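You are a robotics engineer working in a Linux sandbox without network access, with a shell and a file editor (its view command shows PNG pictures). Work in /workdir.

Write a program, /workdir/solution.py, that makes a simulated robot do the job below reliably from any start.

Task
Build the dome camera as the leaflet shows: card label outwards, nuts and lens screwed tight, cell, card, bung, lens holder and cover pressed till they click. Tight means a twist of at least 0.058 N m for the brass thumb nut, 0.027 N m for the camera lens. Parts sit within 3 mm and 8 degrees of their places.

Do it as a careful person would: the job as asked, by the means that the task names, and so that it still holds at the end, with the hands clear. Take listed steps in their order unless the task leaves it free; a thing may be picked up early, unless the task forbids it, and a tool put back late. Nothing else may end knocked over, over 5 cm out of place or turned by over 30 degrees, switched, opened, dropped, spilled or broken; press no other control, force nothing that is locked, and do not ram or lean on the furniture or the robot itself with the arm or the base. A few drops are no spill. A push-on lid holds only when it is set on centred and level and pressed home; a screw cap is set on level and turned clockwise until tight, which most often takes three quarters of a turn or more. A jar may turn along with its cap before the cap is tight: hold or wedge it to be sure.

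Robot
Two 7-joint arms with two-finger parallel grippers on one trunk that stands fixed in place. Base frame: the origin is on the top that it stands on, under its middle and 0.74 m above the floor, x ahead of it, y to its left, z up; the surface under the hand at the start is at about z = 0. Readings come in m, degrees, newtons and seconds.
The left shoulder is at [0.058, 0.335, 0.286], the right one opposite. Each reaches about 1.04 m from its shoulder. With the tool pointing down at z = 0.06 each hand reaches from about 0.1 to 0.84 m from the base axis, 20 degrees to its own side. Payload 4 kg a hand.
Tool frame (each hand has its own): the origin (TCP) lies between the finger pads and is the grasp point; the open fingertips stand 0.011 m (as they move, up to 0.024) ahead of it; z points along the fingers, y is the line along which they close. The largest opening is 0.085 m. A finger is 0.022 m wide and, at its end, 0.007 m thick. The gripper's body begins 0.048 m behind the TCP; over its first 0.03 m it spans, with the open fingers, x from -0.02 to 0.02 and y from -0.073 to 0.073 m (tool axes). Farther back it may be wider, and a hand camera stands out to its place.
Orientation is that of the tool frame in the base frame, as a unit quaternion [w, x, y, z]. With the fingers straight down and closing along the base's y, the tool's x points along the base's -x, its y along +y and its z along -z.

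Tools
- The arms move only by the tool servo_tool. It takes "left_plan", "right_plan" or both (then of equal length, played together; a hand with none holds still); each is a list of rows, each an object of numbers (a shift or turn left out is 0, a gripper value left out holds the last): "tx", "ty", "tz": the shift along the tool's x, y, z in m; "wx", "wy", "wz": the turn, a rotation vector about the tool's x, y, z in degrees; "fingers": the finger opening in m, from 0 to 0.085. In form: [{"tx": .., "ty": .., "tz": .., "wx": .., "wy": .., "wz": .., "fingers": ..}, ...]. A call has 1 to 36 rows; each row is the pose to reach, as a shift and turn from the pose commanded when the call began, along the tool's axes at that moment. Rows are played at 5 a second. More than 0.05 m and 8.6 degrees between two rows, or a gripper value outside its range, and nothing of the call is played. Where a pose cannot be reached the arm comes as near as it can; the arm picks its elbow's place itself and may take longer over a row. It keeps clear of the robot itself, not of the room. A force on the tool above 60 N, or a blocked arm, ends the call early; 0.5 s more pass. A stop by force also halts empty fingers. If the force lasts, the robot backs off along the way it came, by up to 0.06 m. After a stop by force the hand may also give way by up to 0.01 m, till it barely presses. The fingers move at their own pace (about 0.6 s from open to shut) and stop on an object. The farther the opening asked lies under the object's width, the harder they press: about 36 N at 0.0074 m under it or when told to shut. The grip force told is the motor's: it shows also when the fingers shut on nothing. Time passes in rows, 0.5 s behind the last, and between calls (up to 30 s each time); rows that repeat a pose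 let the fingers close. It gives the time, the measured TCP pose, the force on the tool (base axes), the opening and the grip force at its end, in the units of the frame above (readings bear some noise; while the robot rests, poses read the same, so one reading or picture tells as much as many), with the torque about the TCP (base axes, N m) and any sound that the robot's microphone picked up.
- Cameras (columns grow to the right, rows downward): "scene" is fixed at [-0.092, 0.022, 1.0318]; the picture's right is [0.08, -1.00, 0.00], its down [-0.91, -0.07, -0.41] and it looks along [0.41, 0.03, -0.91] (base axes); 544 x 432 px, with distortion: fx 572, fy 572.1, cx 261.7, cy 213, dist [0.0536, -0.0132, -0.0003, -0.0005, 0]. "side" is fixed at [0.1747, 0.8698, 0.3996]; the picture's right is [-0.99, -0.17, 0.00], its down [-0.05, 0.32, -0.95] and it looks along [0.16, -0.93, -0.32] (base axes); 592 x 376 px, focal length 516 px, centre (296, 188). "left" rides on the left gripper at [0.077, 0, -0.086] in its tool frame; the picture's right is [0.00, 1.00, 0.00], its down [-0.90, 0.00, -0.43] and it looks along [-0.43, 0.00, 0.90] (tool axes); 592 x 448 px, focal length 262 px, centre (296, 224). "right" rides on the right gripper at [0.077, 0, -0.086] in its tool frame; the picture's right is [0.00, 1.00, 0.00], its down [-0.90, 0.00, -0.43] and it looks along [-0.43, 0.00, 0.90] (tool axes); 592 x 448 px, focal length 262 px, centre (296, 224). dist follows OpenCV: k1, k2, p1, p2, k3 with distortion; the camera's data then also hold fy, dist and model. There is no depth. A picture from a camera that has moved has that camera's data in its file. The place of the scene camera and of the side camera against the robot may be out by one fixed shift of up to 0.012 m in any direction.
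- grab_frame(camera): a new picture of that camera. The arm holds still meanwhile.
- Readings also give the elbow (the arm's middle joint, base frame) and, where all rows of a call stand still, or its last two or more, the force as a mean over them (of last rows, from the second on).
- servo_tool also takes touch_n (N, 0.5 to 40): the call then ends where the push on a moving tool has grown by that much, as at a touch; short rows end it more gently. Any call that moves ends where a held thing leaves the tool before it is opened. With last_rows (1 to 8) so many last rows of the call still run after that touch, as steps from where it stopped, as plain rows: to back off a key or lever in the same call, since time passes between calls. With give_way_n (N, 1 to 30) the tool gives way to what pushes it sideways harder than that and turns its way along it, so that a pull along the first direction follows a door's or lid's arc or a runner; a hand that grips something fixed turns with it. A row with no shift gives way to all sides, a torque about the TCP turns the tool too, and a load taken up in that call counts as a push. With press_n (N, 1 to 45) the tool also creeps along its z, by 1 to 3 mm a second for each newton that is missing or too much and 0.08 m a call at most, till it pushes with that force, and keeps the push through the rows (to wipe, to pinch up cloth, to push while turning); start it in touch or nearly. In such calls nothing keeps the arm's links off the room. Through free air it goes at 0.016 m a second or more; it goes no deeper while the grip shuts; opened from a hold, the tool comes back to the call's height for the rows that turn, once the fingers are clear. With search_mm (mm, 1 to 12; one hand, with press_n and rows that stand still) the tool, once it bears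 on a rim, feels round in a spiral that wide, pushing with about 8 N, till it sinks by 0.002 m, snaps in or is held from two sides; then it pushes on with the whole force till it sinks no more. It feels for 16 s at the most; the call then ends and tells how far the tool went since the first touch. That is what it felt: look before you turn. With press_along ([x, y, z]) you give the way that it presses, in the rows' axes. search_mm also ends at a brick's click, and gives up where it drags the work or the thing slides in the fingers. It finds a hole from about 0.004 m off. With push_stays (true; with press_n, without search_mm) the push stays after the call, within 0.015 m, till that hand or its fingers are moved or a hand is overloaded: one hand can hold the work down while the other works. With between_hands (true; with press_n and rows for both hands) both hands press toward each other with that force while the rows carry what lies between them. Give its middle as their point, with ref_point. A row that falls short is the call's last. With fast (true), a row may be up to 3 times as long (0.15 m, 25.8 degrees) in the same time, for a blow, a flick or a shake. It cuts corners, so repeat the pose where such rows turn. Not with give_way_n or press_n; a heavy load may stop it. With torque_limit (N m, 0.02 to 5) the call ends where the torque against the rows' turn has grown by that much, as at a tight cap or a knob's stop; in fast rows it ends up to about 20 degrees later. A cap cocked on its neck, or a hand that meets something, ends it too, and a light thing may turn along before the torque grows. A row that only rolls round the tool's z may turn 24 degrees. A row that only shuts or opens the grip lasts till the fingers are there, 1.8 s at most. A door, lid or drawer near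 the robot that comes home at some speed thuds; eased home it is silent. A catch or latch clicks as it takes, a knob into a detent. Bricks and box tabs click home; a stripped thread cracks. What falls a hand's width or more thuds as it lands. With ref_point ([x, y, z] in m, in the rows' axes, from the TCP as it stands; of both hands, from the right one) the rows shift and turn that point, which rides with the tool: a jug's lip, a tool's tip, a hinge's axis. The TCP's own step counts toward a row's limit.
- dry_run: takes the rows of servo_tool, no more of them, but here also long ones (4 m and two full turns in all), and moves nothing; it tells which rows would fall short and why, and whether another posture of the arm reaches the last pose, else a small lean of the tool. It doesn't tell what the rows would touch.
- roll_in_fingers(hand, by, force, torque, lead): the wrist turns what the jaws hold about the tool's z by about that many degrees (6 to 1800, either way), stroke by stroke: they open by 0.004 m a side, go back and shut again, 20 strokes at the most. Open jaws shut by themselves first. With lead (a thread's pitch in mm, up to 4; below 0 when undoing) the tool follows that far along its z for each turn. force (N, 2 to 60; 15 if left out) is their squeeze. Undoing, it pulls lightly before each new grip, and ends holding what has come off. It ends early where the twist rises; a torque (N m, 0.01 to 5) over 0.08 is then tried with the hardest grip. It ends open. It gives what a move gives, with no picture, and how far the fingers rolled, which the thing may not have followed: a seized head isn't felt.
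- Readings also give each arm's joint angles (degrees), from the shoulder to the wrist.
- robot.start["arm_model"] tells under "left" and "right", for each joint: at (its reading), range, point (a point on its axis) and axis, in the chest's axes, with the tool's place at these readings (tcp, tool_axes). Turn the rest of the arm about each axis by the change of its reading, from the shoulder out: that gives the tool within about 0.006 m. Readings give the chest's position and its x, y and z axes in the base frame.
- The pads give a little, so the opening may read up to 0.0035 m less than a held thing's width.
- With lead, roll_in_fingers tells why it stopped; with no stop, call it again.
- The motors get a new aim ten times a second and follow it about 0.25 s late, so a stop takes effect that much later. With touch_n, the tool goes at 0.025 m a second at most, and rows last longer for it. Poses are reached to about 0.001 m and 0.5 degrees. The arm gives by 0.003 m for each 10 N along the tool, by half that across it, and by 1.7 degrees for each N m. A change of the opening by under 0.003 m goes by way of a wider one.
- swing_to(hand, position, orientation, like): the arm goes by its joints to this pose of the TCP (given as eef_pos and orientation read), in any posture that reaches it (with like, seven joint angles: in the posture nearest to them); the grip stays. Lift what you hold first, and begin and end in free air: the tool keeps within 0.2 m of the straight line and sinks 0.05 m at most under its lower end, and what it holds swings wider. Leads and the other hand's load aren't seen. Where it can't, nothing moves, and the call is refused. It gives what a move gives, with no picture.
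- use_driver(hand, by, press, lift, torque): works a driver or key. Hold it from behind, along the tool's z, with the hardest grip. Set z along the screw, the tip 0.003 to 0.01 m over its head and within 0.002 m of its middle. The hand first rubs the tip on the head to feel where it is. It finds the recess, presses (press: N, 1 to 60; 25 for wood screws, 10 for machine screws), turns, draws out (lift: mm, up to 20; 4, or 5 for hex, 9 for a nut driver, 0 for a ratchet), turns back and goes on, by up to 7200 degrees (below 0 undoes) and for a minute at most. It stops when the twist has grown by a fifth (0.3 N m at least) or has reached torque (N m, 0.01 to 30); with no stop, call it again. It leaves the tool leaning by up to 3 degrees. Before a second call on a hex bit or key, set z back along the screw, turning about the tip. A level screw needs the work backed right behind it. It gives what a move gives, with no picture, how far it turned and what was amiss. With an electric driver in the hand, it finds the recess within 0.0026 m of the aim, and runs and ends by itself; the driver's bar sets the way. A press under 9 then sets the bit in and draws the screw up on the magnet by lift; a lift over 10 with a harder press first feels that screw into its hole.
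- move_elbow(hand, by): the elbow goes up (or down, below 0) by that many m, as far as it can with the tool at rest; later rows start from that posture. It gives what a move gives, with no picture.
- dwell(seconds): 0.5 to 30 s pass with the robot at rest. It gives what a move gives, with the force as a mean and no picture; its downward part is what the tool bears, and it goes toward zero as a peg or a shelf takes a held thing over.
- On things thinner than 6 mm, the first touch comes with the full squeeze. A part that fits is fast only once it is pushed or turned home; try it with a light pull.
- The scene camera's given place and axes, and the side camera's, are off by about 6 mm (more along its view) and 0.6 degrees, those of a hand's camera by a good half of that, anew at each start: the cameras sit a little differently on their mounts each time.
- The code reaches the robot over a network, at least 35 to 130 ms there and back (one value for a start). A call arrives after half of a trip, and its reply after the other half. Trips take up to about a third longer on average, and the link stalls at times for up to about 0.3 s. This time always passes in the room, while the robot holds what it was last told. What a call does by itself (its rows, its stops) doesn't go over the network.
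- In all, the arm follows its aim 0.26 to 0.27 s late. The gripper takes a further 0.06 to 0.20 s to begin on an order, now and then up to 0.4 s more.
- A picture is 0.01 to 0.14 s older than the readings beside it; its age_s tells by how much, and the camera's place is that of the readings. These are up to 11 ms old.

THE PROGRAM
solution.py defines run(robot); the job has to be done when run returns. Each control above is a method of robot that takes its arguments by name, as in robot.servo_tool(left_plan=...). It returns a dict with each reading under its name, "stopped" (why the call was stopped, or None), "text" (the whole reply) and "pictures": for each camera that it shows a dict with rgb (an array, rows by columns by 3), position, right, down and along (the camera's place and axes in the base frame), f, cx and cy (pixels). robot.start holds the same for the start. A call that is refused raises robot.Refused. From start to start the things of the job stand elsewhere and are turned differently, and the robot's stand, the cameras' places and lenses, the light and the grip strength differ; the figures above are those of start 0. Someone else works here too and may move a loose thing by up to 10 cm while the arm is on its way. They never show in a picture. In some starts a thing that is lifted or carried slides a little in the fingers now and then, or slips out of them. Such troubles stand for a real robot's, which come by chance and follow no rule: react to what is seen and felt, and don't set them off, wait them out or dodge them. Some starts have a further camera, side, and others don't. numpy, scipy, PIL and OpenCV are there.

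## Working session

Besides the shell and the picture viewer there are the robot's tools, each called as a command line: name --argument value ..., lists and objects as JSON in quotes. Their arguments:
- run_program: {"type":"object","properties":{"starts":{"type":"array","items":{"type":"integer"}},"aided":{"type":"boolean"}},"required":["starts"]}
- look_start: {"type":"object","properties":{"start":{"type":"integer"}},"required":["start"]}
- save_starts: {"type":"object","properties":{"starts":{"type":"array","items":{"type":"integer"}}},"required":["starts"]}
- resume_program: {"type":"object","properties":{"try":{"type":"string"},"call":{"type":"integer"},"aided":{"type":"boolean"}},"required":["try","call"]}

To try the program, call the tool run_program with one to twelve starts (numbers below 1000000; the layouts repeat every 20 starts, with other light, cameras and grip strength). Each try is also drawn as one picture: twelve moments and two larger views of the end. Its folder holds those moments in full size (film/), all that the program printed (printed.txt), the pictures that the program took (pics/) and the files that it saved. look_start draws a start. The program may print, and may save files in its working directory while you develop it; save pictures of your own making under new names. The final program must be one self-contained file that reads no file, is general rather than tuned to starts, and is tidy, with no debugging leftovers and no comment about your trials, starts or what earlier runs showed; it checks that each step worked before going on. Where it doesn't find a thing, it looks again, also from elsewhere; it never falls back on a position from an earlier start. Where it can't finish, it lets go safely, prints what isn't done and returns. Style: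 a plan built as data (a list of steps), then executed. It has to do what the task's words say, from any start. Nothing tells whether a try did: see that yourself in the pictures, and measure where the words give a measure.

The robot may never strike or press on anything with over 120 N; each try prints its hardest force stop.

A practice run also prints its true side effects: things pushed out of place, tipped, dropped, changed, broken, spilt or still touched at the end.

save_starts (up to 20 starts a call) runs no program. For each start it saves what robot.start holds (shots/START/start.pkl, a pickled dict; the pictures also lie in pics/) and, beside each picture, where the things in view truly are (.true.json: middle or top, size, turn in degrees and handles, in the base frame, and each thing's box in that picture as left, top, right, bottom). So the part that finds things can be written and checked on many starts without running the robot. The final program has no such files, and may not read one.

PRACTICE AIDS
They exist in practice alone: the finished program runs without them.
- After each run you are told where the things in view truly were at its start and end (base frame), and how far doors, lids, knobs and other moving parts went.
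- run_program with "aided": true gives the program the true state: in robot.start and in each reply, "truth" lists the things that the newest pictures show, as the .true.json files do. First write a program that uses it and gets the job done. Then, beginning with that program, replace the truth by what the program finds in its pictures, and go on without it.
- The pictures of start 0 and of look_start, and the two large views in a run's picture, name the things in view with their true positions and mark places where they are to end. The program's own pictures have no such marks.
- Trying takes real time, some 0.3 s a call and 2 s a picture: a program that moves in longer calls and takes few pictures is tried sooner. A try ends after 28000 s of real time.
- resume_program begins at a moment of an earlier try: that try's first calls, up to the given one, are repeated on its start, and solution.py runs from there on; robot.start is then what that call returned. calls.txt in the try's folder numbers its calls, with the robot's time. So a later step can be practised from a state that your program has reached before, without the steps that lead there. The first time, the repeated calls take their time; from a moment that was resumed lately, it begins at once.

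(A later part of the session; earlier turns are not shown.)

```bash
cd /workdir && cat src/a_geometry.py src/b_arm.py src/c_kit.py
```

```text
"""Builds the dome camera with two arms, guided by the hand cameras and by touch.

Lengths are in metres and angles in degrees; tables of sizes are written in millimetres.
"""
import re
from contextlib import suppress
from dataclasses import dataclass, field, replace
from functools import cached_property, lru_cache
from heapq import heapify, heappop, heappush
from itertools import islice, product

import cv2
import numpy as np
from scipy.optimize import least_squares
from scipy.spatial.transform import Rotation

MM = 0.001
X, Y, Z = np.eye(3)


class Trouble(Exception):
    """A move, a look or a fit did not work out."""


# ---------------------------------------------------------------- geometry

def mm(*values):
    return np.array(values, float) * MM


def unit(vector):
    return vector / np.maximum(np.linalg.norm(vector, axis=-1, keepdims=True), 1e-12)


def wrap(angle, period=360):
    return (angle + period / 2) % period - period / 2


def turn(rotvec):
    return cv2.Rodrigues(np.radians(np.asarray(rotvec, float)))[0]


def rotvec_of(matrix):
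    return Rotation.from_matrix(matrix).as_rotvec(degrees=True)


def heading(vector):
    return np.degrees(np.arctan2(vector[1], vector[0]))


def angle_between(first, second):
    return np.degrees(np.arccos(np.clip(unit(first) @ unit(second), -1, 1)))


def flat_distance(first, second):
    return np.linalg.norm((first - second)[..., :2], axis=-1)


def tool_axes(yaw, lean=0):
    """Fingers down. At yaw 0 the camera is on the robot's side; a lean above 0 lowers the camera."""
    return turn(Z * yaw) @ turn(-Y * lean) @ np.diag([-1.0, 1.0, -1.0])


@dataclass
class Pose:
    at: np.ndarray
    axes: np.ndarray = field(default_factory=lambda: np.eye(3))

    def __matmul__(self, other):
        return Pose(self.place(other.at), self.axes @ other.axes)

    def place(self, points):
        return points @ self.axes.T + self.at

    def local(self, points):
        return (points - self.at) @ self.axes

    def inverse(self):
        return Pose(-self.at @ self.axes, self.axes.T)

    def shifted(self, shift):
        return Pose(self.at + shift, self.axes)

    def backed(self, distance):
        return self.shifted(-self.axes[:, 2] * distance)

    @property
    def yaw(self):
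        return heading(self.axes[:, 1]) - 90

    @property
    def tilt(self):
        return angle_between(self.axes[:, 2], Z)


@dataclass
class Solid:
    """A box or a cylinder about its pose, given by half sizes. A cylinder may have a bore."""
    pose: Pose
    half: np.ndarray
    round: bool = False
    paint: str = ""
    bore: float = 0.0

    def distance(self, points):
        offset = np.abs(self.pose.local(points))
        over = offset - self.half
        if self.round:
            radius = np.hypot(offset[:, 0], offset[:, 1])
            over = np.c_[np.maximum(radius - self.half[0], self.bore - radius if self.bore else -1), over[:, 2]]
        return np.linalg.norm(np.maximum(over, 0), axis=1) + np.minimum(over.max(axis=1), 0)

    @cached_property
    def bounds(self):
        reach = np.abs(self.pose.axes) @ self.half
        return self.pose.at - reach, self.pose.at + reach

    def moved(self, pose):
        return replace(self, pose=pose @ self.pose)

    def corners(self):
        around = circle(12)[:, :2] if self.round else product((-1, 1), (-1, 1))
        return self.pose.place(np.array([(x, y, z) for x, y in around for z in (-1, 1)]) * self.half)


def circle(count):
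    angles = np.arange(count) * 2 * np.pi / count
    return np.c_[np.cos(angles), np.sin(angles), np.zeros(count)]


def block(xs, ys, zs, paint=""):
    ends = np.sort(mm(xs, ys, zs))
    return Solid(Pose(ends.mean(axis=1)), np.ptp(ends, axis=1) / 2, False, paint)


def post(x, y, radius, zs, paint="", bore=0):
    return Solid(Pose(mm(x, y, np.mean(zs))), mm(radius, radius, np.ptp(zs) / 2), True, paint, bore * MM)


def clearance(solids, points, radii=0.0, below=0.012):
    """The least gap, up to 0.012 m, between balls about the points and the solids that aren't that far below them all."""
    reach = np.reshape(radii, (-1, 1))
    low, high = (points - reach).min(axis=0) - [0.012, 0.012, below], (points + reach).max(axis=0) + 0.012
    near = [solid for solid in solids if np.all(solid.bounds[0] < high) and np.all(solid.bounds[1] > low)]
    return min([0.012] + [(solid.distance(points) - radii).min() for solid in near])

# ---------------------------------------------------------------- the arms

WIDE = 0.085
STRIDE, LADEN_STRIDE = 0.044, 0.026
EXITS = ((0.125, 0), (0.18, 0), (0.18, 0.08), (0.24, 0.16))
TABLE_MIDDLE = np.array([0.33, 0, 0])
PARK_Z = 0.52
ROOM = 0.004
EASY_RANGES = np.array([140, 180, 105, 180, 180, 180, 180])
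ROW_KEYS = ("tx", "ty", "tz", "wx", "wy", "wz")
TRUNK = [post(0, 0, 55, (0, 110)), block((-90, 80), (-32, 32), (70, 110)), block((-250, 25), (-25, 25), (100, 900))]


def tip_reach(opening):
    """How far the fingertips stand ahead of the TCP."""
    return np.sqrt(0.0575 ** 2 - (opening / 2 - 0.0055) ** 2) - 0.033


def hand_blocks(opening):
    """The pads, their backs, the linkage, the body and the cameras, in the tool frame."""
    gap, tip = opening / 2 / MM, tip_reach(opening) / MM
    finger = [((-11, 11), (gap, gap + 7), (tip - 38, tip)), ((-8, 8), (gap + 7, gap + 13.5), (tip - 38, tip - 6)),
              ((-16, 16), (gap + 1, gap + 30), (tip - 56, tip - 38)),
              ((-20, 20), (gap, max(gap + 31, 67)), (-95, tip - 56))]
    blocks = [block(xs, np.multiply(ys, side), zs) for xs, ys, zs in finger for side in (1, -1)]
    return blocks + [block((-20, 20), (-42, 42), (-80, -48)), block((-39, 39), (-42, 42), (-150, -90)),
                     block((-56, -20), (-16, 16), (-122, -77)), block((62, 91), (-16, 16), (-120, -80)),
                     block((40, 102), (-16, 16), (-120, -100)), block((30, 90), (-46, 46), (-190, -130))]


@lru_cache(maxsize=None)
def _hand_points(opening_mm):
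    points = []
    for index, solid in enumerate(hand_blocks(opening_mm * MM)):
        counts = np.ceil(solid.half * 2 / (0.004 if index < 4 else 0.012)).astype(int) + 1
        grid = np.array(list(product(*(np.linspace(-1, 1, n) for n in counts))))
        points.append(solid.pose.place(grid[np.abs(grid).max(axis=1) == 1] * solid.half))
    return np.vstack(points)


def hand_points(opening):
    return _hand_points(round(opening / MM))


def upper(shape):
    """The points of a hand's shape that lie behind the fingers."""
    return shape[shape[:, 2] < -0.04]


def between(start, goal, pivot=None, long_way=False, stride=STRIDE):
    """Poses from start to goal, a row apart: straight, or on an arc about the pivot."""
    spin = wrap(goal.yaw - start.yaw)
    if long_way:
        spin -= np.copysign(360, spin)
    rest = rotvec_of((turn(Z * spin) @ start.axes).T @ goal.axes)
    pivot, sweep = (start.at, 0) if pivot is None else (pivot, wrap(heading(goal.at - pivot) - heading(start.at - pivot)))
    first, last = start.at - pivot, turn(-Z * sweep) @ (goal.at - pivot)
    arc = np.radians(sweep) * max(np.hypot(*first[:2]), np.hypot(*last[:2]))
    count = int(max(np.hypot(np.linalg.norm(last - first), arc) / stride, np.hypot(spin, np.linalg.norm(rest)) / 7.8)) + 1
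    return [Pose(pivot + turn(Z * sweep * s) @ (first + (last - first) * s), turn(Z * spin * s) @ start.axes @ turn(rest * s))
            for s in np.linspace(0, 1, count + 1)[1:]]


def leg(start, goal):
    return between(start, goal) if np.linalg.norm(goal.at - start.at) > 0.002 or not np.allclose(start.axes, goal.axes) else []


def exits(pose, low=False):
    """Poses to travel by, above this one or else level with it: ever higher, ever nearer to the middle, and also upright."""
    inward = unit((TABLE_MIDDLE - pose.at) * [1, 1, 0])
    attitudes = [pose.axes] + [tool_axes(pose.yaw)] * int(pose.tilt < 165)
    return [pose] * low + [Pose(pose.at + Z * max(0, level - pose.at[2]) + inward * way, axes)
                           for level, way in EXITS for axes in attitudes]


class Link:
    """The line to the robot. It keeps the newest readings, and whether the catch last heard snapped shut or sprang open."""

    def __init__(self, robot):
        self.robot = robot
        self.reading, self.latched = robot.start, True

    def call(self, control, **arguments):
        try:
            reply = getattr(self.robot, control)(**arguments)
        except self.robot.Refused as refusal:
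            raise Trouble(f"{control} was refused: {refusal}") from refusal
        if "left_eef_pos" in reply:
            self.reading = reply
        for sound in re.findall("snap|pop", str(reply.get("heard"))):
            self.latched = sound == "snap"
        return reply


class Arm:
    """One arm: its readings, its kinematics and its moves."""

    def __init__(self, link, name, obstacles):
        self.link, self.name, self.obstacles = link, name, obstacles
        self.side = 1 if name == "left" else -1
        self.other, self.splay, self.aim, self.load = None, 0, self.pose, None
        start = link.robot.start
        model, chest = start["arm_model"][name], Pose(np.array(start["chest position"]), np.array(start["chest axes"]).T)
        self.zero, self.limits = np.array(model["at"]), np.clip(model["range"], -EASY_RANGES[:, None], EASY_RANGES[:, None])
        self.pivots, self.hinges = chest.place(np.array(model["point"])), unit(np.array(model["axis"]) @ chest.axes.T)
        self.tool = chest @ Pose(np.array(model["tcp"]), turn(rotvec_of(np.array(model["tool_axes"]).T)))
        self.shoulder = np.r_[self.pivots[0][:2], self.pivots[1][2]]
        self.column = post(*self.shoulder[:2] / MM, 52, (0, 340))
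        self.far_side = block((-250, 50), (0, -600 * self.side), (100, 900))

    def read(self, what):
        return np.array(self.link.reading[f"{self.name}_{what}"], float)

    @property
    def pose(self):
        return Pose(self.read("eef_pos"), Rotation.from_quat(np.roll(self.read("orientation"), -1)).as_matrix())

    @property
    def joints(self):
        return self.read("joint angles")

    @property
    def opening(self):
        return float(self.read("opening"))

    def forward(self, joints):
        """The tool's pose, and each joint's place and axis."""
        axes, at, pivots, hinges = np.eye(3), np.zeros(3), [], []
        for pivot, hinge, angle in zip(self.pivots, self.hinges, joints - self.zero):
            pivots.append(axes @ pivot + at)
            hinges.append(axes @ hinge)
            axes = axes @ turn(hinge * angle)
            at = pivots[-1] - axes @ pivot
        return Pose(at, axes) @ self.tool, np.array(pivots), np.array(hinges)

    def solve(self, goal, joints, held=None):
        """The nearest joint angles that reach the goal, as the servo finds them, or None."""
        for _ in range(30):
            tool, pivots, hinges = self.forward(joints)
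            error = np.r_[goal.at - tool.at, cv2.Rodrigues(goal.axes @ tool.axes.T)[0].ravel()]
            if np.abs(error).max() < 5e-4:
                return joints
            jacobian = np.vstack([np.cross(hinges, tool.at - pivots).T, hinges.T])
            if held is not None:
                jacobian[:, held] = 0
            step = jacobian.T @ np.linalg.solve(jacobian @ jacobian.T + 1e-5 * np.eye(6), error)
            joints = joints + np.degrees(step) * min(1, 0.5 / np.abs(step).max())
        return None

    def slack(self, joints):
        """How far the joints are from their stops, and the shoulder from its dead point."""
        return min(*(joints - self.limits[:, 0]), *(self.limits[:, 1] - joints), np.hypot(joints[1], abs(joints[2]) - 90) - 20)

    def balls(self, joints):
        """The links, from the foot to the wrist, as a chain of balls."""
        tool, pivots, _ = self.forward(joints)
        chain = [(pivots[0] - Z * 0.11, pivots[1], 0.05), (pivots[1], pivots[3], 0.058), (pivots[3], pivots[5], 0.052),
                 (pivots[5], tool.backed(0.13).at, 0.048)]
        return (np.vstack([np.linspace(a, b, 12) for a, b, _ in chain]), np.repeat([r for _, _, r in chain], 12))

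    def body(self, joints=None):
        """This arm as an obstacle for the other."""
        joints = self.joints if joints is None else joints
        return ([Solid(Pose(centre), np.full(3, radius), True) for centre, radius in zip(*self.balls(joints))][::2]
                + [solid.moved(self.forward(joints)[0]) for solid in hand_blocks(WIDE)])

    def shape(self, opening):
        """Points on the hand and on what it holds, in the tool frame."""
        load = [self.load.pose.place(self.load.kind.corners)] if self.load else []
        return np.vstack([hand_points(opening)[::3]] + load)

    def room(self, joints, solids, shape):
        """The least gap that this posture leaves to the solids, to the arm's own column and to the joints' stops."""
        centres, radii = self.balls(joints)
        return min(self.slack(joints) * ROOM / 2.5, clearance([self.column], centres[36:], radii[36:]),
                   clearance(solids + [self.far_side], centres[14:], radii[14:]),
                   clearance(solids + [self.column], self.forward(joints)[0].place(shape)))

    def keeps_clear(self, postures, solids, shape, wanted=ROOM):
        """Whether these postures leave room enough. From a cramped first one, it will do that they get no worse."""
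        needed = -np.inf
        for joints in postures:
            room = -1 if joints is None else self.room(joints, solids, shape)
            if room < needed:
                return False
            needed = max(needed, min(wanted, room - 0.001))
        return True

    def follow(self, joints, path, solids, shape, wanted=ROOM):
        """The posture in which the servo would end this path, or None if it would not get through."""
        passed = [joints]

        def postures():
            yield joints
            for pose in path:
                passed.append(self.solve(pose, passed[-1]))
                yield passed[-1]

        return passed[-1] if self.keeps_clear(postures(), solids, shape, wanted) else None

    def postures(self, goal):
        """Postures that reach the goal, the one with the elbow straight above the arm first."""
        azimuth = heading(goal.backed(0.31).at - self.shoulder)
        roll = -self.side * wrap(goal.yaw - azimuth - 180)
        for swivel in (0, 30, -30, 60, -60):
            joints = self.solve(goal, np.array([-self.side * azimuth + 0.7 * swivel, 25, swivel, 100, 0, 60, roll]), held=2)
            if joints is not None:
                yield wrap(joints)

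    def servo(self, path, fingers=None, **options):
        """One call through these poses. Its rows count from the pose last commanded, the aim."""
        back, rows = self.aim.inverse(), []
        for pose in path:
            step = back @ pose
            rows.append(dict(zip(ROW_KEYS, np.r_[step.at, rotvec_of(step.axes)].tolist())))
            if fingers is not None:
                rows[-1]["fingers"] = float(np.clip(fingers, 0, WIDE))
        reply = self.link.call("servo_tool", **{f"{self.name}_plan": rows}, **options)
        astray = np.linalg.norm(self.pose.at - path[-1].at) > 0.005
        self.aim = self.pose if reply["stopped"] or astray or "press_n" in options else path[-1]
        return reply

    def play(self, path, fingers=None):
        """Through these poses in free air."""
        while path:
            turns = [np.linalg.norm(rotvec_of(self.aim.axes.T @ pose.axes)) for pose in path[:36]]
            count = next((i for i, angle in enumerate(turns) if angle > 160), len(turns))
            reply = self.servo(path[:count], fingers)
            if reply["stopped"] or np.linalg.norm(self.pose.at - path[count - 1].at) > 0.008:
                raise Trouble(f"the {self.name} arm did not get through: {reply['stopped'] or 'it fell short'}")
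            path = path[count:]

    def move(self, goal, fingers=None):
        self.play(between(self.aim, goal), fingers)

    def settle(self, goal, within=0.0006):
        """Goes to a pose in free air and corrects it till it reads right."""
        self.move(goal)
        for _ in range(3):
            error = self.pose.inverse() @ goal
            tilt = rotvec_of(error.axes)
            if np.hypot(*error.at[:2]) < within and abs(error.at[2]) < 2 * within and np.abs(tilt).max() < 0.7:
                break
            self.move(self.aim @ Pose(0.7 * error.at, turn(0.7 * tilt * (np.abs(tilt) > 0.4))))
        self.aim = goal

    def rest(self, seconds=0.5):
        return self.link.call("dwell", seconds=seconds)

    def grip(self, opening):
        return self.servo([self.aim] * 2, opening)

    def posture_for(self, goal, solids, shape, onward=(), wanted=ROOM):
        """A posture at the goal from which the onward path can be followed, or None."""
        return next((joints for joints in self.postures(goal) if self.room(joints, solids, shape) > wanted + 0.001
                     and self.follow(joints, onward, solids, upper(shape), wanted) is not None), None)

    def servo_path(self, goal, solids, shape, onward):
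        """A path up, across and down to the goal that leaves a good posture for going onward, or None.

        A load is carried low and gently.
        """
        laden = self.load is not None
        pairs = sorted(product(*(enumerate(exits(end, laden)) for end in (self.aim, goal))), key=lambda pair: pair[0][0] + pair[1][0])
        for ((_, top), (_, over)), long_way in product(pairs[:12 + 8 * laden], (False, True)):
            across = between(top, over, self.shoulder, long_way, LADEN_STRIDE if laden else STRIDE)
            path = leg(self.aim, top) + across + leg(over, goal)
            joints = self.follow(self.joints, path, solids, shape)
            if joints is not None and abs(joints[2]) < 75 and self.follow(joints, onward, solids, upper(shape)) is not None:
                return path
        return None

    def swing_path(self, goal, solids, shape, onward):
        """A path up, the postures to swing through by the joints, and the last of these poses; or None."""
        parked = next(self.postures(self.parking(0)))
        for over, top in product(*([pose for pose in exits(end) if pose.at[2] > 0.15] for end in (goal, self.aim))):
            first = self.follow(self.joints, leg(self.aim, top), solids, shape)
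            last = self.posture_for(over, solids, shape, leg(over, goal) + list(onward))
            if first is None or last is None or self.follow(last, leg(over, goal), solids, shape) is None:
                continue
            for stops in ([last], [np.r_[parked[:6], first[6]], last], [parked, last]):
                if self.keeps_clear(np.vstack([np.linspace(a, b, 16) for a, b in zip([first] + stops, stops)]), solids, shape):
                    return leg(self.aim, top), stops
        return None

    def swing(self, joints):
        pose = self.forward(joints)[0]
        reply = self.link.call("swing_to", hand=self.name, position=pose.at.tolist(), like=joints.tolist(),
                               orientation=np.roll(Rotation.from_matrix(pose.axes).as_quat(), 1).tolist())
        self.rest()
        self.aim = self.pose
        if reply["stopped"]:
            raise Trouble(f"the {self.name} arm was stopped: {reply['stopped']}")

    def travel(self, goal, fingers=None, onward=()):
        """Goes to a pose in free air, over everything that stands on the table."""
        solids, shape = self.obstacles() + self.other.body(), self.shape(max(fingers or 0, self.opening))
        path = self.servo_path(goal, solids, shape, onward)
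        if path is None:
            way = self.swing_path(goal, solids, shape, onward)
            if way is None:
                raise Trouble(f"the {self.name} arm has no clear way to its goal")
            self.play(way[0], fingers)
            for joints in way[1]:
                self.swing(joints)
            path = between(self.aim, goal)
        self.play(path, fingers)

    def parking(self, roll):
        """A pose high up and out to the side, with the wrist rolled by that much."""
        azimuth = self.side * self.splay
        return Pose(self.shoulder * [1, 1, 0] + turn(Z * azimuth) @ [0.28, 0, PARK_Z], tool_axes(azimuth + 180 - self.side * roll))

    def parked_body(self):
        return self.body(next(self.postures(self.parking(0))))

    def park(self):
        """Goes out of the other arm's way."""
        goal = self.parking(np.clip(self.joints[6], -140, 140))
        if np.linalg.norm(self.pose.at - goal.at) > 0.03:
            self.travel(goal)


# ---------------------------------------------------------------- the kit

MAT_Z = 0.008
STUDS = ((-20, -20), (-20, 20), (21, 0))

# Each paint's log brightness against the mat and its log red and log blue over green, then their spreads.
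PAINTS = {
    "white": ((0.30, 0.03, -0.06), (0.35, 0.06, 0.08)),
    "metal": ((0.00, 0.04, -0.04), (0.55, 0.09, 0.13)),
    "grey": ((-0.25, -0.01, 0.05), (0.28, 0.05, 0.06)),
    "slate": ((-0.47, -0.01, 0.04), (0.28, 0.06, 0.07)),
    "black": ((-0.80, 0.00, 0.02), (0.42, 0.10, 0.10)),
    "glass": ((-0.55, -0.08, 0.30), (0.45, 0.10, 0.16)),
    "purple": ((0.00, 0.24, 0.46), (0.40, 0.11, 0.17)),
    "orange": ((0.30, 0.56, -0.50), (0.35, 0.11, 0.25)),
    "brass": ((0.00, 0.20, -0.75), (0.50, 0.11, 0.27)),
    "yellow": ((0.15, 0.16, -0.70), (0.45, 0.10, 0.25)),
    "red": ((-0.05, 0.90, -0.04), (0.35, 0.32, 0.12)),
    "blue": ((0.00, -0.38, 0.54), (0.40, 0.22, 0.22)),
    "green": ((0.10, -0.65, -0.42), (0.40, 0.35, 0.25)),
}


def trace(piece):
    """Points on a piece's edges with the edges' directions; the piece lies left of its top edges."""
    points, ways = [], []
    if piece.round:
        for radius, sense in [(piece.half[0], 1)] + [(piece.bore, -1)] * (piece.bore > 0):
            spokes = circle(int(np.clip(radius / MM * 3, 10, 60)))
            points += [spokes * radius + Z * end * piece.half[2] for end in (1, -1)]
            ways += [np.cross(Z, spokes) * sense] * 2
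    else:
        for way, side, up in ((X, Y, Z), (Y, -X, Z), (Z, X, Y)):
            count = int(min(np.abs(piece.half @ way) / MM * 0.8, 12))
            steps = (np.arange(count)[:, None] + 0.5) / max(count, 1) * 2 - 1
            for across, end in product((1, -1), (1, -1)):
                points.append((steps * way + across * side + end * up) * piece.half)
                ways.append(np.tile(-across * way, (count, 1)))
    return piece.pose.place(np.vstack(points)), np.vstack(ways) @ piece.pose.axes.T


def coat(piece):
    """Points spread over a piece's faces, with their normals."""
    faces = []
    if piece.round:
        count = int(np.clip(piece.half[0] / MM * 1.6, 6, 30))
        radii = [(piece.half[0] + piece.bore) / 2] if piece.bore else [piece.half[0] * 0.3, piece.half[0] * 0.7]
        faces += [(circle(count) * radius + Z * end * piece.half[2], Z * end) for radius in radii for end in (1, -1)]
        levels = [level for level in (-0.55, 0, 0.55) if piece.half[2] > (0.004 if level else 0.002)]
        faces += [(circle(count) * piece.half[0] + Z * level * piece.half[2], circle(count)) for level in levels]
    else:
        for axis, end in product(range(3), (1, -1)):
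            counts = np.minimum((np.roll(piece.half, -axis)[:2] + 0.0015) // 0.0025, 7)
            grid = np.reshape(list(product(*((np.arange(count) + 0.5) / count * 2 - 1 for count in counts), [end])), (-1, 3))
            faces.append((np.roll(grid, axis, 1) * piece.half, np.roll(Z * end, axis)))
    return (piece.pose.place(np.vstack([points for points, _ in faces])),
            np.vstack([np.broadcast_to(normal, points.shape) for points, normal in faces]))


class Kind:
    """A kind of part: its pieces about the middle of its foot, and how many the kit holds.

    A piece without paint shows by its edges alone, and the bulk not even by these. The look repeats after a turn by the
    period; 0 means round.
    """

    def __init__(self, name, pieces, count=1, period=0, bulk=()):
        self.name, self.pieces, self.count, self.period, self.bulk = name, pieces, count, period, list(bulk)
        self.corners = np.vstack([piece.corners() for piece in pieces + self.bulk])
        self.height, self.radius = self.corners[:, 2].max(), np.abs(self.corners[:, :2]).max()
        self.large = bool(self.radius > 0.02)
        painted = [piece for piece in pieces if piece.paint]
        traces, coats = [trace(piece) for piece in pieces], [coat(piece) for piece in painted]
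        self.edges, self.ways = (np.vstack(column) for column in zip(*traces))
        self.bright = np.concatenate([(points[:, 2] > piece.corners()[:, 2].max() - 1e-6) & (piece.paint == "white")
                                      for piece, (points, _) in zip(pieces, traces)])
        self.skin, self.normals = (np.vstack(column) for column in zip(*coats))
        self.paints = np.repeat([PAINTS[piece.paint] for piece in painted], [len(points) for points, _ in coats], axis=0)


@dataclass(eq=False)
class Part:
    kind: Kind
    pose: Pose
    score: float = 0.0
    checked: bool = False

    @property
    def middle(self):
        return self.pose.place(Z * self.kind.height / 2)

    @property
    def merit(self):
        """The score, marked down for a stance that is seldom met with."""
        odds = (1, 0.68, 0.68, 0.8) if self.kind in SCATTERED else (1, 0.8, 0.8, 0.9)
        return self.score * np.interp(self.pose.tilt, (5, 9, 60, 80), odds)

    def reversed(self):
        """The part turned end for end."""
        return replace(self, pose=self.pose @ Pose(Z * self.kind.height, turn(X * 180)))

    def solids(self):
        return [piece.moved(self.pose) for piece in self.kind.pieces + self.kind.bulk]


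def board(paint, *fittings):
    return [block((-28, 28), (-28, 28), (0, 1.6), paint), *fittings] + [post(x, y, 2.5, (1.6, 1.61)) for x, y in STUDS]


BASE = Kind("base", [post(0, 0, 62.2, (14, 22.5), "white", 60.2), post(6, -45.3, 9.7, (14, 24), "black", 7.6),
                     post(6, 45.3, 9.1, (14, 23.5), "white", 7.1), post(45.2, -22, 10, (14, 23.5), "white", 6.2),
                     block((-49.5, -43.7), (-14.4, 14.4), (14, 29), "metal")]
            + [post(x, y, 4.4, (14, 20.5), "white") for x, y in STUDS] + [post(x, y, 1.9, (20.5, 43), "metal") for x, y in STUDS],
            period=360)
CELL = Kind("cell", [post(0, 0, 7, (0, 25), "purple"), post(0, 0, 5.5, (25, 25.3), "metal")])
CAPSULE = Kind("capsule", [post(0, 0, 6.5, (0, 24), "orange")])
GROOVES = Kind("capsule's grooves", [post(0, 0, 6.55, zs, "orange") for zs in ((14.4, 18.5), (16.9, 21))])
BUNG = Kind("bung", [post(0, 0, 5.6, (0, 9), "grey"), post(0, 0, 9.3, (9, 19), "grey")])
CARD = Kind("card", [block((-1.05, 1.05), (-12, 12), (0, 32), "blue"), block((-1.15, -1.05), (-10, 10), (17.5, 30.5), "white"),
                     block((1.05, 1.15), (-10, 10), (0.5, 7), "brass")], period=360)
BLUE_BOARD = Kind("blue board", board("blue", block((-7, 7), (-9, 9), (1.6, 11), "yellow"),
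                                      block((-22.5, -15.5), (-7, 7), (1.6, 2.8), "slate"),
                                      block((1.5, 10.5), (14.5, 23.5), (1.6, 2.8), "slate"),
                                      *(post(x, -20, 3.1, (1.6, 9), "metal") for x in (-0.5, 8.5))), period=360)
SPACER = Kind("spacer", [post(0, 0, 6, (0, 12), "white", 2.3)], 3)
GREEN_BOARD = Kind("green board", board("green", block((-25, -20), (-8, 8), (1.6, 4.6), "white"),
                                        block((-1, 11), (15, 25), (1.6, 2.8), "slate"),
                                        block((-2, 12), (-24, -16), (1.6, 2.8), "slate"),
                                        *(block(xs, ys, (1.6, 5.6), "black") for edge in ((10.5, 12.3), (-12.3, -10.5))
                                          for xs, ys in ((edge, (-12.3, 12.3)), ((-12.3, 12.3), edge)))), period=360)
NUT = Kind("nut", [post(0, 0, 6.75, (0, 10), "brass", 2.2)], 3)
HOLDER = Kind("lens holder", [block((-10, 10), (-10, 10), (0, 12), "black"), post(0, 0, 8.6, (12, 20), "black", 6.3)],
              period=90)
RING = Kind("lamp ring", [post(0, 0, 25, (0, 5.5), "red", 9.5)] + [post(x, y, 2, (5.5, 6.3)) for x, y, _ in circle(12) * 20.5], period=30)
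LENS = Kind("lens", [post(0, 0, 5.8, (0, 7), "black"), post(0, 0, 9.9, (7, 20.5), "black"),
                     post(0, 0, 8.6, (20.5, 21), "metal", 7), post(0, 0, 7, (20.5, 20.9), "glass")])
COLLAR = Kind("collar", [post(0, 0, 15.5, (0, 18), "slate", 11)])
COVER = Kind("cover", [post(0, 0, 66, (0, 29), "white"), post(0, 0, 27.5, (47, 48), "slate")],
             bulk=[post(0, 0, 60, (29, 40)), post(0, 0, 44, (40, 46)), post(0, 0, 27.5, (46, 90))])
SCATTERED = (CELL, CAPSULE, BUNG, SPACER, NUT, HOLDER, LENS, COLLAR)
KIT = SCATTERED + (CARD, BLUE_BOARD, GREEN_BOARD, RING, COVER)
```

```bash
cd /workdir && cat src/d_vision.py src/e_bench.py
```

```text
# ---------------------------------------------------------------- seeing

SIGHT = 0.33
RAY_STEPS = np.r_[0.2, 0.6:6:0.9, 7:40:2.5] * MM


def unhidden(pieces, points, eye):
    """Which of the points the eye sees past the pieces."""
    rays = (points[:, None] + unit(eye - points)[:, None] * RAY_STEPS[:, None]).reshape(-1, 3)
    inside = np.any([piece.distance(rays) < -0.00005 for piece in pieces], axis=0)
    return ~inside.reshape(-1, len(RAY_STEPS)).any(axis=1)


def outline(kind, eye, covering=()):
    """The edges that an eye in the part's frame sees: points, directions, and which have a bright face to their left."""
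    points, ways = [kind.edges], [kind.ways]
    for piece in kind.pieces:
        count = int(piece.half[2] / MM * 0.8)
        toward = (eye - piece.pose.at) * [1, 1, 0]
        if piece.round and count and np.linalg.norm(toward) > 1.5 * piece.half[0]:
            angle = np.degrees(np.arccos(piece.half[0] / np.linalg.norm(toward)))
            levels = ((np.arange(count)[:, None] + 0.5) / count * 2 - 1) * Z * piece.half[2]
            points += [piece.pose.at + turn(Z * side * angle) @ unit(toward) * piece.half[0] + levels for side in (1, -1)]
            ways += [np.tile(Z, (count, 1))] * 2
    points, ways = np.vstack(points), np.vstack(ways)
    seen = unhidden(kind.pieces + list(covering), points, eye)
    return points[seen], ways[seen], np.r_[kind.bright, np.zeros(len(points) - len(kind.bright), bool)][seen]


def lookup(image, pixels, smooth=cv2.INTER_LINEAR):
    return cv2.remap(image, np.ascontiguousarray(pixels, np.float32), None, smooth, borderMode=cv2.BORDER_CONSTANT)


class Camera:
    """What is learnt about a hand camera: how it sits on its mount, and its colour cast."""

    def __init__(self):
        self.offset = Pose(np.zeros(3))
        self.cast = None


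class View:
    """One picture, with the solids that hide some of it."""

    def __init__(self, picture, camera, hiding):
        self.camera, self.focus = camera, picture["f"]
        self.centre = np.array([picture["cx"], picture["cy"]]) - 0.5
        self.mount = Pose(np.array(picture["position"]), np.array([picture[key] for key in ("right", "down", "along")]).T)
        rgb = picture["rgb"].astype(np.float32)
        self.free = np.zeros(rgb.shape[:2], np.float32)
        self.free[3:-3, 3:-3] = 1
        for solid in hiding:
            self.hide(solid)
        self.tones = cv2.GaussianBlur(np.sqrt(rgb + 8), (0, 0), 0.7)
        self.grain = self.edge_field()
        self.colours = self.colour_field(cv2.GaussianBlur(rgb, (0, 0), 0.7))

    @property
    def pose(self):
        return self.mount @ self.camera.offset

    def pixels(self, local):
        return local[..., :2] / np.maximum(local[..., 2:], 0.005) * self.focus + self.centre

    def project(self, points):
        return self.pixels(self.pose.local(points))

    def hide(self, solid):
        corners = self.pose.local(solid.corners())
        points = np.linspace(corners[:, None], corners[None], 6).reshape(-1, 3)
        pixels = self.pixels(points[points[:, 2] > 0.012])
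        if len(pixels):
            cv2.fillConvexPoly(self.free, cv2.convexHull(pixels.round().astype(np.int32)), 0)

    def edge_field(self):
        """The edges' directions as doubled angles, of length near 1 where an edge is clear."""
        across, down = (cv2.Sobel(self.tones, -1, *order, ksize=3, scale=0.125) for order in ((1, 0), (0, 1)))
        xx, yy, xy = ((a * b).mean(axis=2) for a, b in ((across, across), (down, down), (across, down)))
        return np.dstack([yy - xx, -2 * xy]) / (xx + yy + 0.15 ** 2)[..., None]

    def colour_field(self, rgb):
        """Colours as in PAINTS. The mat is grey, and the table is about as blue as the mat."""
        if self.camera.cast is None:
            seen = rgb[self.free > 0]
            plain = seen[(np.ptp(seen, axis=1) < 0.3 * seen[:, 1]) & (seen[:, 1] > np.median(seen[:, 1]))]
            self.camera.cast = np.median(plain / plain[:, 1:2], axis=0)
        logs = np.log(rgb / self.camera.cast + 8)
        blue = np.clip(rgb[::2, ::2, 2] / self.camera.cast[2], 0, 255).astype(np.uint8)
        known = self.free[::2, ::2]
        filling = cv2.GaussianBlur(blue * known, (0, 0), 8) / (cv2.GaussianBlur(known, (0, 0), 8) + 1e-6)
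        light = cv2.medianBlur(np.where(known > 0, blue, filling).astype(np.uint8), 45)
        light = np.log(cv2.resize(light, rgb.shape[1::-1]) + np.float32(8))
        return np.dstack([logs.max(axis=2) - light, logs[..., 0] - logs[..., 1], logs[..., 2] - logs[..., 1]])

    def shows(self, points):
        local = self.pose.local(points)
        return (lookup(self.free, self.pixels(local)[None])[0] > 0.99) & (np.linalg.norm(local, axis=1) < SIGHT)

    def blobs(self, scale):
        """The rays to the things that stand out from their ground. The scale is 1 for small parts."""
        tones = cv2.resize(np.clip(self.tones * 15, 0, 255).astype(np.uint8), None, fx=1 / scale, fy=1 / scale)
        odd = np.linalg.norm(tones.astype(np.float32) - cv2.medianBlur(tones, 51), axis=2) / 15
        odd = cv2.GaussianBlur(np.log1p(odd) * cv2.resize(self.free, odd.shape[::-1]), (0, 0), 4)
        pixels = np.argwhere((odd == cv2.dilate(odd, np.ones((17, 17)))) & (odd > 0.6))[:, ::-1] * scale
        rays = unit(np.c_[(pixels - self.centre) / self.focus, np.ones(len(pixels))] @ self.pose.axes.T)
        return rays[rays[:, 2] * SIGHT < MAT_Z - self.pose.at[2]]

    def point_on(self, ray, height):
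        return self.pose.at + ray * (height - self.pose.at[2]) / ray[2]

    def directions(self, points, ways):
        return unit(self.project(points + ways * 1e-4) - self.project(points))

    def match(self, part, shifts, covering=()):
        """For each shift of the part: how well its edges and its colours fit, and how much of it is in the picture."""
        kind, back = part.kind, part.pose.inverse()
        eye, covering = back.place(self.pose.at), [solid.moved(back) for solid in covering]
        points, ways, _ = outline(kind, eye, covering)
        facing = np.flatnonzero(np.sum(unit(eye - kind.skin) * kind.normals, axis=1) > 0.25)
        facing = facing[unhidden(kind.pieces + covering, kind.skin[facing], eye)]
        if not len(points) or not len(facing):
            return np.zeros((3, len(shifts)))
        points, ways = part.pose.place(points), ways @ part.pose.axes.T
        x, y = self.directions(points, ways).T
        pixels = self.project(points + shifts[:, None])
        free = lookup(self.free, pixels)
        edges = np.sum(lookup(self.grain, pixels) * np.c_[x * x - y * y, 2 * x * y], axis=2)
        pixels = self.project(part.pose.place(kind.skin[facing]) + shifts[:, None])
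        shade = np.outer(0.6 * (np.clip(kind.normals[facing] @ part.pose.axes[2], 0, 1) - 1), X)
        misfit = np.sum(((lookup(self.colours, pixels) - kind.paints[facing, 0] - shade) / kind.paints[facing, 1]) ** 2, axis=2)
        shown = lookup(self.free, pixels)
        return np.array([(edges * free).sum(axis=1) / (free.sum(axis=1) + 1),
                         (shown / (1 + (misfit / 4) ** 2)).sum(axis=1) / (shown.sum(axis=1) + 1), free.mean(axis=1)])

    def find_edges(self, part, reach, covering=()):
        """The part's edge points, each with the picture's nearest edge across it: normal, place along it and weight."""
        back = part.pose.inverse()
        local, ways, bright = outline(part.kind, back.place(self.pose.at), [solid.moved(back) for solid in covering])
        if not len(local):
            return local, np.empty((0, 2)), np.empty(0), np.empty(0)
        points = part.pose.place(local)
        pixels = self.project(points)
        normals = self.directions(points, ways @ part.pose.axes.T) @ np.array([[0, -1], [1, 0]])
        steps = np.arange(-reach - 1, reach + 1.01, 0.25)
        tones = lookup(self.tones, pixels[:, None] + steps[:, None] * normals[:, None], cv2.INTER_CUBIC)
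        rise, steps = tones[:, 4:] - tones[:, :-4], steps[2:-2]
        strength = np.where((bright & (part.pose.tilt < 40))[:, None], rise.mean(axis=2), np.sqrt((rise ** 2).mean(axis=2)))
        before, here, after = strength[:, :-2], strength[:, 1:-1], strength[:, 2:]
        peaks = np.where((here >= before) & (here >= after), np.maximum(here, 0), 0)
        chosen = np.arange(len(points)), (np.sqrt(peaks) * np.exp(-0.5 * (steps[1:-1] / reach) ** 2)).argmax(axis=1)
        finer = np.clip(0.5 * (before - after) / np.minimum(before - 2 * here + after, -1e-6), -0.5, 0.5)
        found = np.sum(pixels * normals, axis=1) + steps[1:-1][chosen[1]] + 0.25 * finer[chosen]
        return local, normals, found, np.clip(peaks[chosen] / 0.4, 0, 1) * (lookup(self.free, pixels[None])[0] > 0.99)


def nudged(part, change):
    """The part shifted (mm) and turned about its middle."""
    spin = turn(change[3:])
    return Part(part.kind, Pose(part.middle + change[:3] * MM + spin @ (part.pose.at - part.middle), spin @ part.pose.axes))


def align(views, part, spread, reaches=(3, 2, 1.5), covering=(), camera=None):
    """Moves the part, by about the spread at most, till its outline lies on the pictures' edges.

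    If a camera is given, its place on its mount is fitted as well.
    """
    spread = np.r_[spread, [3, 3, 3, 0.4, 0.4, 0.4] if camera else []]
    loose = spread > 0
    first = camera.offset if camera else None

    def attempt(values):
        change = np.zeros(len(spread))
        change[loose] = values * spread[loose]
        if camera:
            camera.offset = first @ Pose(change[6:9] * MM, turn(change[9:]))
        return nudged(part, change[:6])

    def misses(values, found):
        pose = attempt(values).pose
        return np.concatenate([(np.sum(view.project(pose.place(points)) * normals, axis=1) - places) * weights
                               for view, (points, normals, places, weights) in zip(views, found)] + [0.3 * values])

    values = np.zeros(loose.sum())
    for reach in reaches:
        found = [view.find_edges(attempt(values), reach, covering) for view in views]
        values = least_squares(misses, values, args=(found,), loss="cauchy", f_scale=reach / 3, max_nfev=8, xtol=1e-3).x
    return attempt(values)


def rate(views, part, shifts=np.zeros((1, 3)), covering=()):
    """How well the part, at each shift, agrees with the views that show it: from 0 to 1."""
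    edges, colours, shown = np.stack([view.match(part, shifts, covering) for view in views], axis=1)
    weights = np.clip(shown * 2 - 0.7, 0, 1)
    return (np.maximum(edges, 0) * colours * weights).sum(axis=0) / np.maximum(weights.sum(axis=0), 0.7)


def rated(views, part, covering=()):
    return Part(part.kind, part.pose, rate(views, part, covering=covering)[0])


def best(parts):
    return max(parts, key=lambda part: part.merit)


def spots(reach, step):
    steps = np.arange(-round(reach / step), round(reach / step) + 1) * step
    return np.array(list(product(steps, steps, [0])))


def best_shift(views, part, shifts, covering=()):
    scores = rate(views, part, shifts, covering)
    return Part(part.kind, part.pose.shifted(shifts[scores.argmax()]), scores.max())


def stances(kind, odd):
    """The ways in which a part may rest. The odd ones are upside down, leaning, lying, and for the card askew in a slot."""
    spins = [turn(Z * yaw) for yaw in range(0, kind.period or 1, 15)]
    if kind is CARD:
        askew = [spin @ turn(X * roll) for spin in spins[::12] for roll in range(20, 360, 20) if odd]
        pitches = (30, -30, 65, -65, 115, -115) if odd else (0, 90, -90)
        return askew + [spin @ turn(Y * pitch) for spin in spins for pitch in pitches]
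    if not odd:
        return spins
    leaning = [turn(axis * (15 if kind.large else 25)) @ spin for axis in circle(8) for spin in spins]
    toppled = [spin @ turn(X * 180) for spin in spins] + [turn(Z * yaw) @ turn(Y * 90) for yaw in range(0, 360, 15)]
    return leaning if kind.large else leaning + toppled


def resting(kind, axes, point, floor):
    """The part with its middle over the point and its lowest corner on the floor."""
    foot = point - axes[:, 2] * kind.height / 2
    return Part(kind, Pose(np.r_[foot[:2], floor - (kind.corners @ axes[2]).min()], axes))


def fit(views, guesses, reach, covering=()):
    """The guess that agrees best with the views, once it is shifted by up to the reach and trimmed."""
    rough = sorted((best_shift(views, guess, spots(reach, 0.0017), covering) for guess in guesses), key=lambda part: -part.merit)
    trimmed = [align(views, part, (1.5, 1.5, 0, 0, 0, 6 * bool(part.kind.period or part.pose.tilt > 5)), (2.5, 1.5), covering)
               for part in rough[:3] if part.score > 0.6 * rough[0].score > 0.04]
    return best([rated(views, part, covering) for part in trimmed] + rough[:1])


def find_base(views):
    """The base, wherever it stands in front of the robot."""
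    tiles = product(np.arange(0.2, 0.45, 0.1), np.arange(-0.3, 0.35, 0.1))
    base = best(best_shift(views, Part(BASE, Pose(np.array([x, y, 0]))), spots(0.05, 0.0025)) for x, y in tiles)
    return best_shift(views, base, spots(0.003, 0.001))


def calibrate(views, camera, base):
    """Fits the camera's place on its mount together with the base's pose."""
    trials = []
    for depth in np.arange(-12, 13, 3) * MM:
        camera.offset = Pose(Z * depth)
        seen = [best_shift([view], base, spots(0.012, 0.0012)) for view in views]
        trials.append((sum(part.score for part in seen), depth, [view.project(part.middle) for view, part in zip(views, seen)]))
    _, depth, pixels = max(trials, key=lambda trial: trial[0])

    def misses(values):
        camera.offset = Pose(np.r_[values[:2] * MM, depth])
        return np.ravel([view.project(base.middle + mm(*values[2:], 0)) - pixel for view, pixel in zip(views, pixels)])

    values = least_squares(misses, np.zeros(4), loss="soft_l1").x
    camera.offset, base = Pose(np.r_[values[:2] * MM, depth]), nudged(base, np.r_[values[2:], 0, 0, 0, 0])
    for spread, reaches in (((1, 1, 0, 0, 0, 0), (3, 3, 2)), ((1, 1, 0, 0, 0, 0.3), (2, 1.5, 1.5))):
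        base = align(views, base, spread, reaches=reaches, camera=camera)
    base.score = rate(views, base)[0]
    return base


# ---------------------------------------------------------------- the work place

TABLE = block((-900, 900), (-900, 900), (-50, 0))
MAT = block((-115, 185), (-380, 380), (0, MAT_Z / MM))
WALLS = [block((-600, 600), (-900, -610), (0, 1500)), block((395, 900), (-900, 900), (0, 1500))]
LEAFLET = [block((0, 100), ys, zs).moved(Pose(mm(206, 0, 5), turn(Y * 30)))
           for ys, zs in (((-205, 208), (0, 35)), ((-225, 228), (35, 310)))]
STANDS = ([post(0, 0, 66, (8, 14)), block((62, 84), (-20, 20), (8, 18)), post(8, -200, 10, (8, 20)), post(-65, 305, 10, (8, 20)),
           post(10, -135, 8, (8, 24)), block((-69, -61), (235, 265), (8, 20))]
          + [block((66, 78), (-10, 10), (8, 16)).moved(Pose(np.zeros(3), turn(Z * yaw))) for yaw in (45, 135, 225, 315)]
          + [block((-5, 35), (y - 20, y + 20), (8, 17)) for y in (165, 265)])
HOMES = {CARD: (-65, 250, 8.3), BLUE_BOARD: (15, 165, 17.3), GREEN_BOARD: (15, 265, 17.3), RING: (10, -135, 17.2)}
NEST_PLAY = 0.002
CAMERA_AT = mm(77, 0, -86)
CAMERA_AXES = np.array([[0, 1, 0], [-0.903, 0, -0.43], [-0.43, 0, 0.903]]).T


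class Bench:
    """What is known of the work place. The room is placed from the base as first seen; the kit's mat may creep along."""

    def __init__(self):
        self.site = self.mat = self.base = None
        self.loose, self.fitted, self.fixtures, self.empty_grasps = [], [], [], []

    def set_base(self, pose):
        self.site, self.base = Pose(pose.at), Pose(pose.at)
        self.set_mat(pose.at)

    def set_mat(self, point):
        self.mat = Pose(point * [1, 1, 0])
        self.fixtures = [solid.moved(pose) for pose, solids in ((self.site, [TABLE] + LEAFLET + WALLS), (self.mat, [MAT] + STANDS))
                         for solid in solids]

    def move_base(self, pose):
        """Beyond its play in the nest, the base takes the mat with it."""
        self.base, offset = pose, pose.at - self.mat.at
        self.set_mat(self.mat.at + unit(offset) * max(0, np.linalg.norm(offset) - NEST_PLAY))

    def home(self, kind):
        return self.mat @ Pose(mm(*HOMES[kind]))

    def leaflet(self):
        return [solid.moved(self.site) for solid in LEAFLET]

    def built(self):
        """The base and the parts fitted to it, whose poses are kept in the base's frame."""
        pieces = BASE.pieces + [solid for part in self.fitted for solid in part.solids()]
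        return [piece.moved(self.base) for piece in pieces] if self.base else []

    def assembly(self):
        pieces = [piece.moved(part.pose) for part in self.fitted for piece in part.kind.pieces]
        return Part(Kind("assembly", BASE.pieces + pieces), self.base)

    def everything(self, but=None):
        return TRUNK + self.fixtures + self.built() + [solid for part in self.loose if part is not but for solid in part.solids()]

    def floors(self, kind, point):
        """The heights on which such a part may rest near that point, the one right under it first."""
        ground = self.fixtures + self.built() + [solid for part in self.loose if part.kind is not kind for solid in part.solids()]
        ground = [solid for solid in ground if solid.bounds[1][2] < 0.06 and min(solid.half[:2]) > (0.007 if kind.large else 0.016)]
        columns = point * [1, 1, 0] + np.r_[[np.zeros(3)], circle(4) * max(0.007, 0.7 * kind.radius)]
        tops = [solid.bounds[1][2] * (solid.distance(columns + Z * (solid.bounds[1][2] - 1e-4)) < 0) for solid in ground]
        return list(dict.fromkeys(np.max(tops, axis=0).round(4)))

    def unfitted(self):
        kinds = [part.kind for part in self.fitted]
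        return [kind for kind in KIT if kinds.count(kind) < kind.count]

    def missing(self):
        kinds = [part.kind for part in self.loose + self.fitted]
        return [kind for kind in KIT if kinds.count(kind) < kind.count]

    def at_home(self, part):
        """Whether the part is in its stand."""
        return part.kind in HOMES and part.pose.tilt < 7 and np.linalg.norm(part.pose.at - self.home(part.kind).at) < 0.012

    def allows(self, part):
        """Whether a part can be there: not inside something else, and not where the fingers twice shut on nothing."""
        if sum(other.kind is part.kind and np.linalg.norm(other.middle - part.middle) < 0.004 for other in self.empty_grasps) > 1:
            return False
        core = part.pose.place(part.kind.skin - 0.0015 * part.kind.normals)
        solids = [solid for solid in self.fixtures + self.built() if part.kind is not CARD or min(solid.half[:2]) > 0.005]
        return self.at_home(part) or np.any([solid.distance(core) < 0 for solid in solids], axis=0).mean() < 0.2

    def occupants(self, part):
        """The loose parts of like size that are believed to be where this one is."""
        return [other for other in self.loose if other.kind.large == part.kind.large
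                and np.linalg.norm(other.middle - part.middle) < 0.7 * (other.kind.radius + part.kind.radius)]

    def note(self, part):
        """Takes in a loose part. It ousts what was believed in its place, and a doubtful one too many of its kind."""
        self.loose = [other for other in self.loose if other not in self.occupants(part)] + [part]
        alike = sorted((other for other in self.loose if other.kind is part.kind and other is not part),
                       key=lambda other: (other.checked, other.score))
        if alike and sum(other.kind is part.kind for other in self.loose + self.fitted) > part.kind.count:
            self.loose.remove(alike[0])

    def fit(self, part):
        """Counts a part, given in the base's frame, as fitted."""
        taken = self.occupants(Part(part.kind, self.base @ part.pose))
        self.loose = [other for other in self.loose if other.kind is not part.kind or other not in taken]
        self.fitted.append(part)


class Hand(Arm):
    """An arm with its camera."""

    def __init__(self, link, name, bench):
        super().__init__(link, name, bench.everything)
        self.bench, self.camera, self.width = bench, Camera(), 0.0

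    def look(self, covers=()):
        """A picture, in which what lies behind the robot itself, the leaflet and those covers is masked."""
        self.rest()
        picture = self.link.call("grab_frame", camera=self.name)["pictures"][self.name]
        hiding = [solid.moved(self.pose) for solid in hand_blocks(self.opening)[:9]] + self.body()[:14] + self.other.body()
        return View(dict(picture, position=self.pose.place(CAMERA_AT)), self.camera, hiding + TRUNK + list(covers))

    @property
    def foot(self):
        """The height of the held part's foot."""
        return (self.pose @ self.load.pose).at[2]

    def holds(self):
        return self.load is not None and abs(self.opening - self.width) < min(0.003, self.width / 2)

    def can_reach(self, pose, opening, onward=(), but=None):
        """Whether the arm has a posture for the pose and the onward path while the other arm is parked."""
        solids = self.bench.everything(but) + self.other.parked_body()
        return self.posture_for(pose, solids, self.shape(opening), onward, 1.75 * ROOM) is not None

    def effort(self, pose):
        """About how many seconds it takes this hand to get there."""
        unparking = 8 * (self.other.pose.at[2] < PARK_Z - 0.05)
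        roll = abs(wrap(pose.yaw - heading(pose.at - self.shoulder) - 180))
        folding = max(0, 0.3 - flat_distance(pose.backed(0.31).at, self.shoulder))
        return (unparking + np.linalg.norm(pose.at - self.aim.at) * 5 + abs(wrap(pose.yaw - self.aim.yaw)) / 40
                + max(0, roll - 120) / 10 + 80 * folding)

    def go(self, pose, fingers=None, onward=()):
        if self.other.load is None:
            self.other.park()
        self.travel(pose, fingers, onward)


def aimed(point, distance, yaw, lean=0):
    """The tool pose that has the point in the middle of the hand's picture."""
    axes = tool_axes(yaw, lean)
    return Pose(point - axes @ (CAMERA_AXES[:, 2] * distance + CAMERA_AT), axes)


def in_frame(pose, points):
    """Which points a picture from that tool pose would show well."""
    local = (pose @ Pose(CAMERA_AT, CAMERA_AXES)).local(points)
    across, down = (local[:, :2] / np.maximum(local[:, 2:], 0.01)).T
    clear = (down < 0.1) | ((np.abs(across) < 0.25) & (down < 0.55))
    return (np.abs(across) < 1) & (down > -0.75) & clear & (np.linalg.norm(local, axis=1) < SIGHT - 0.03)
```

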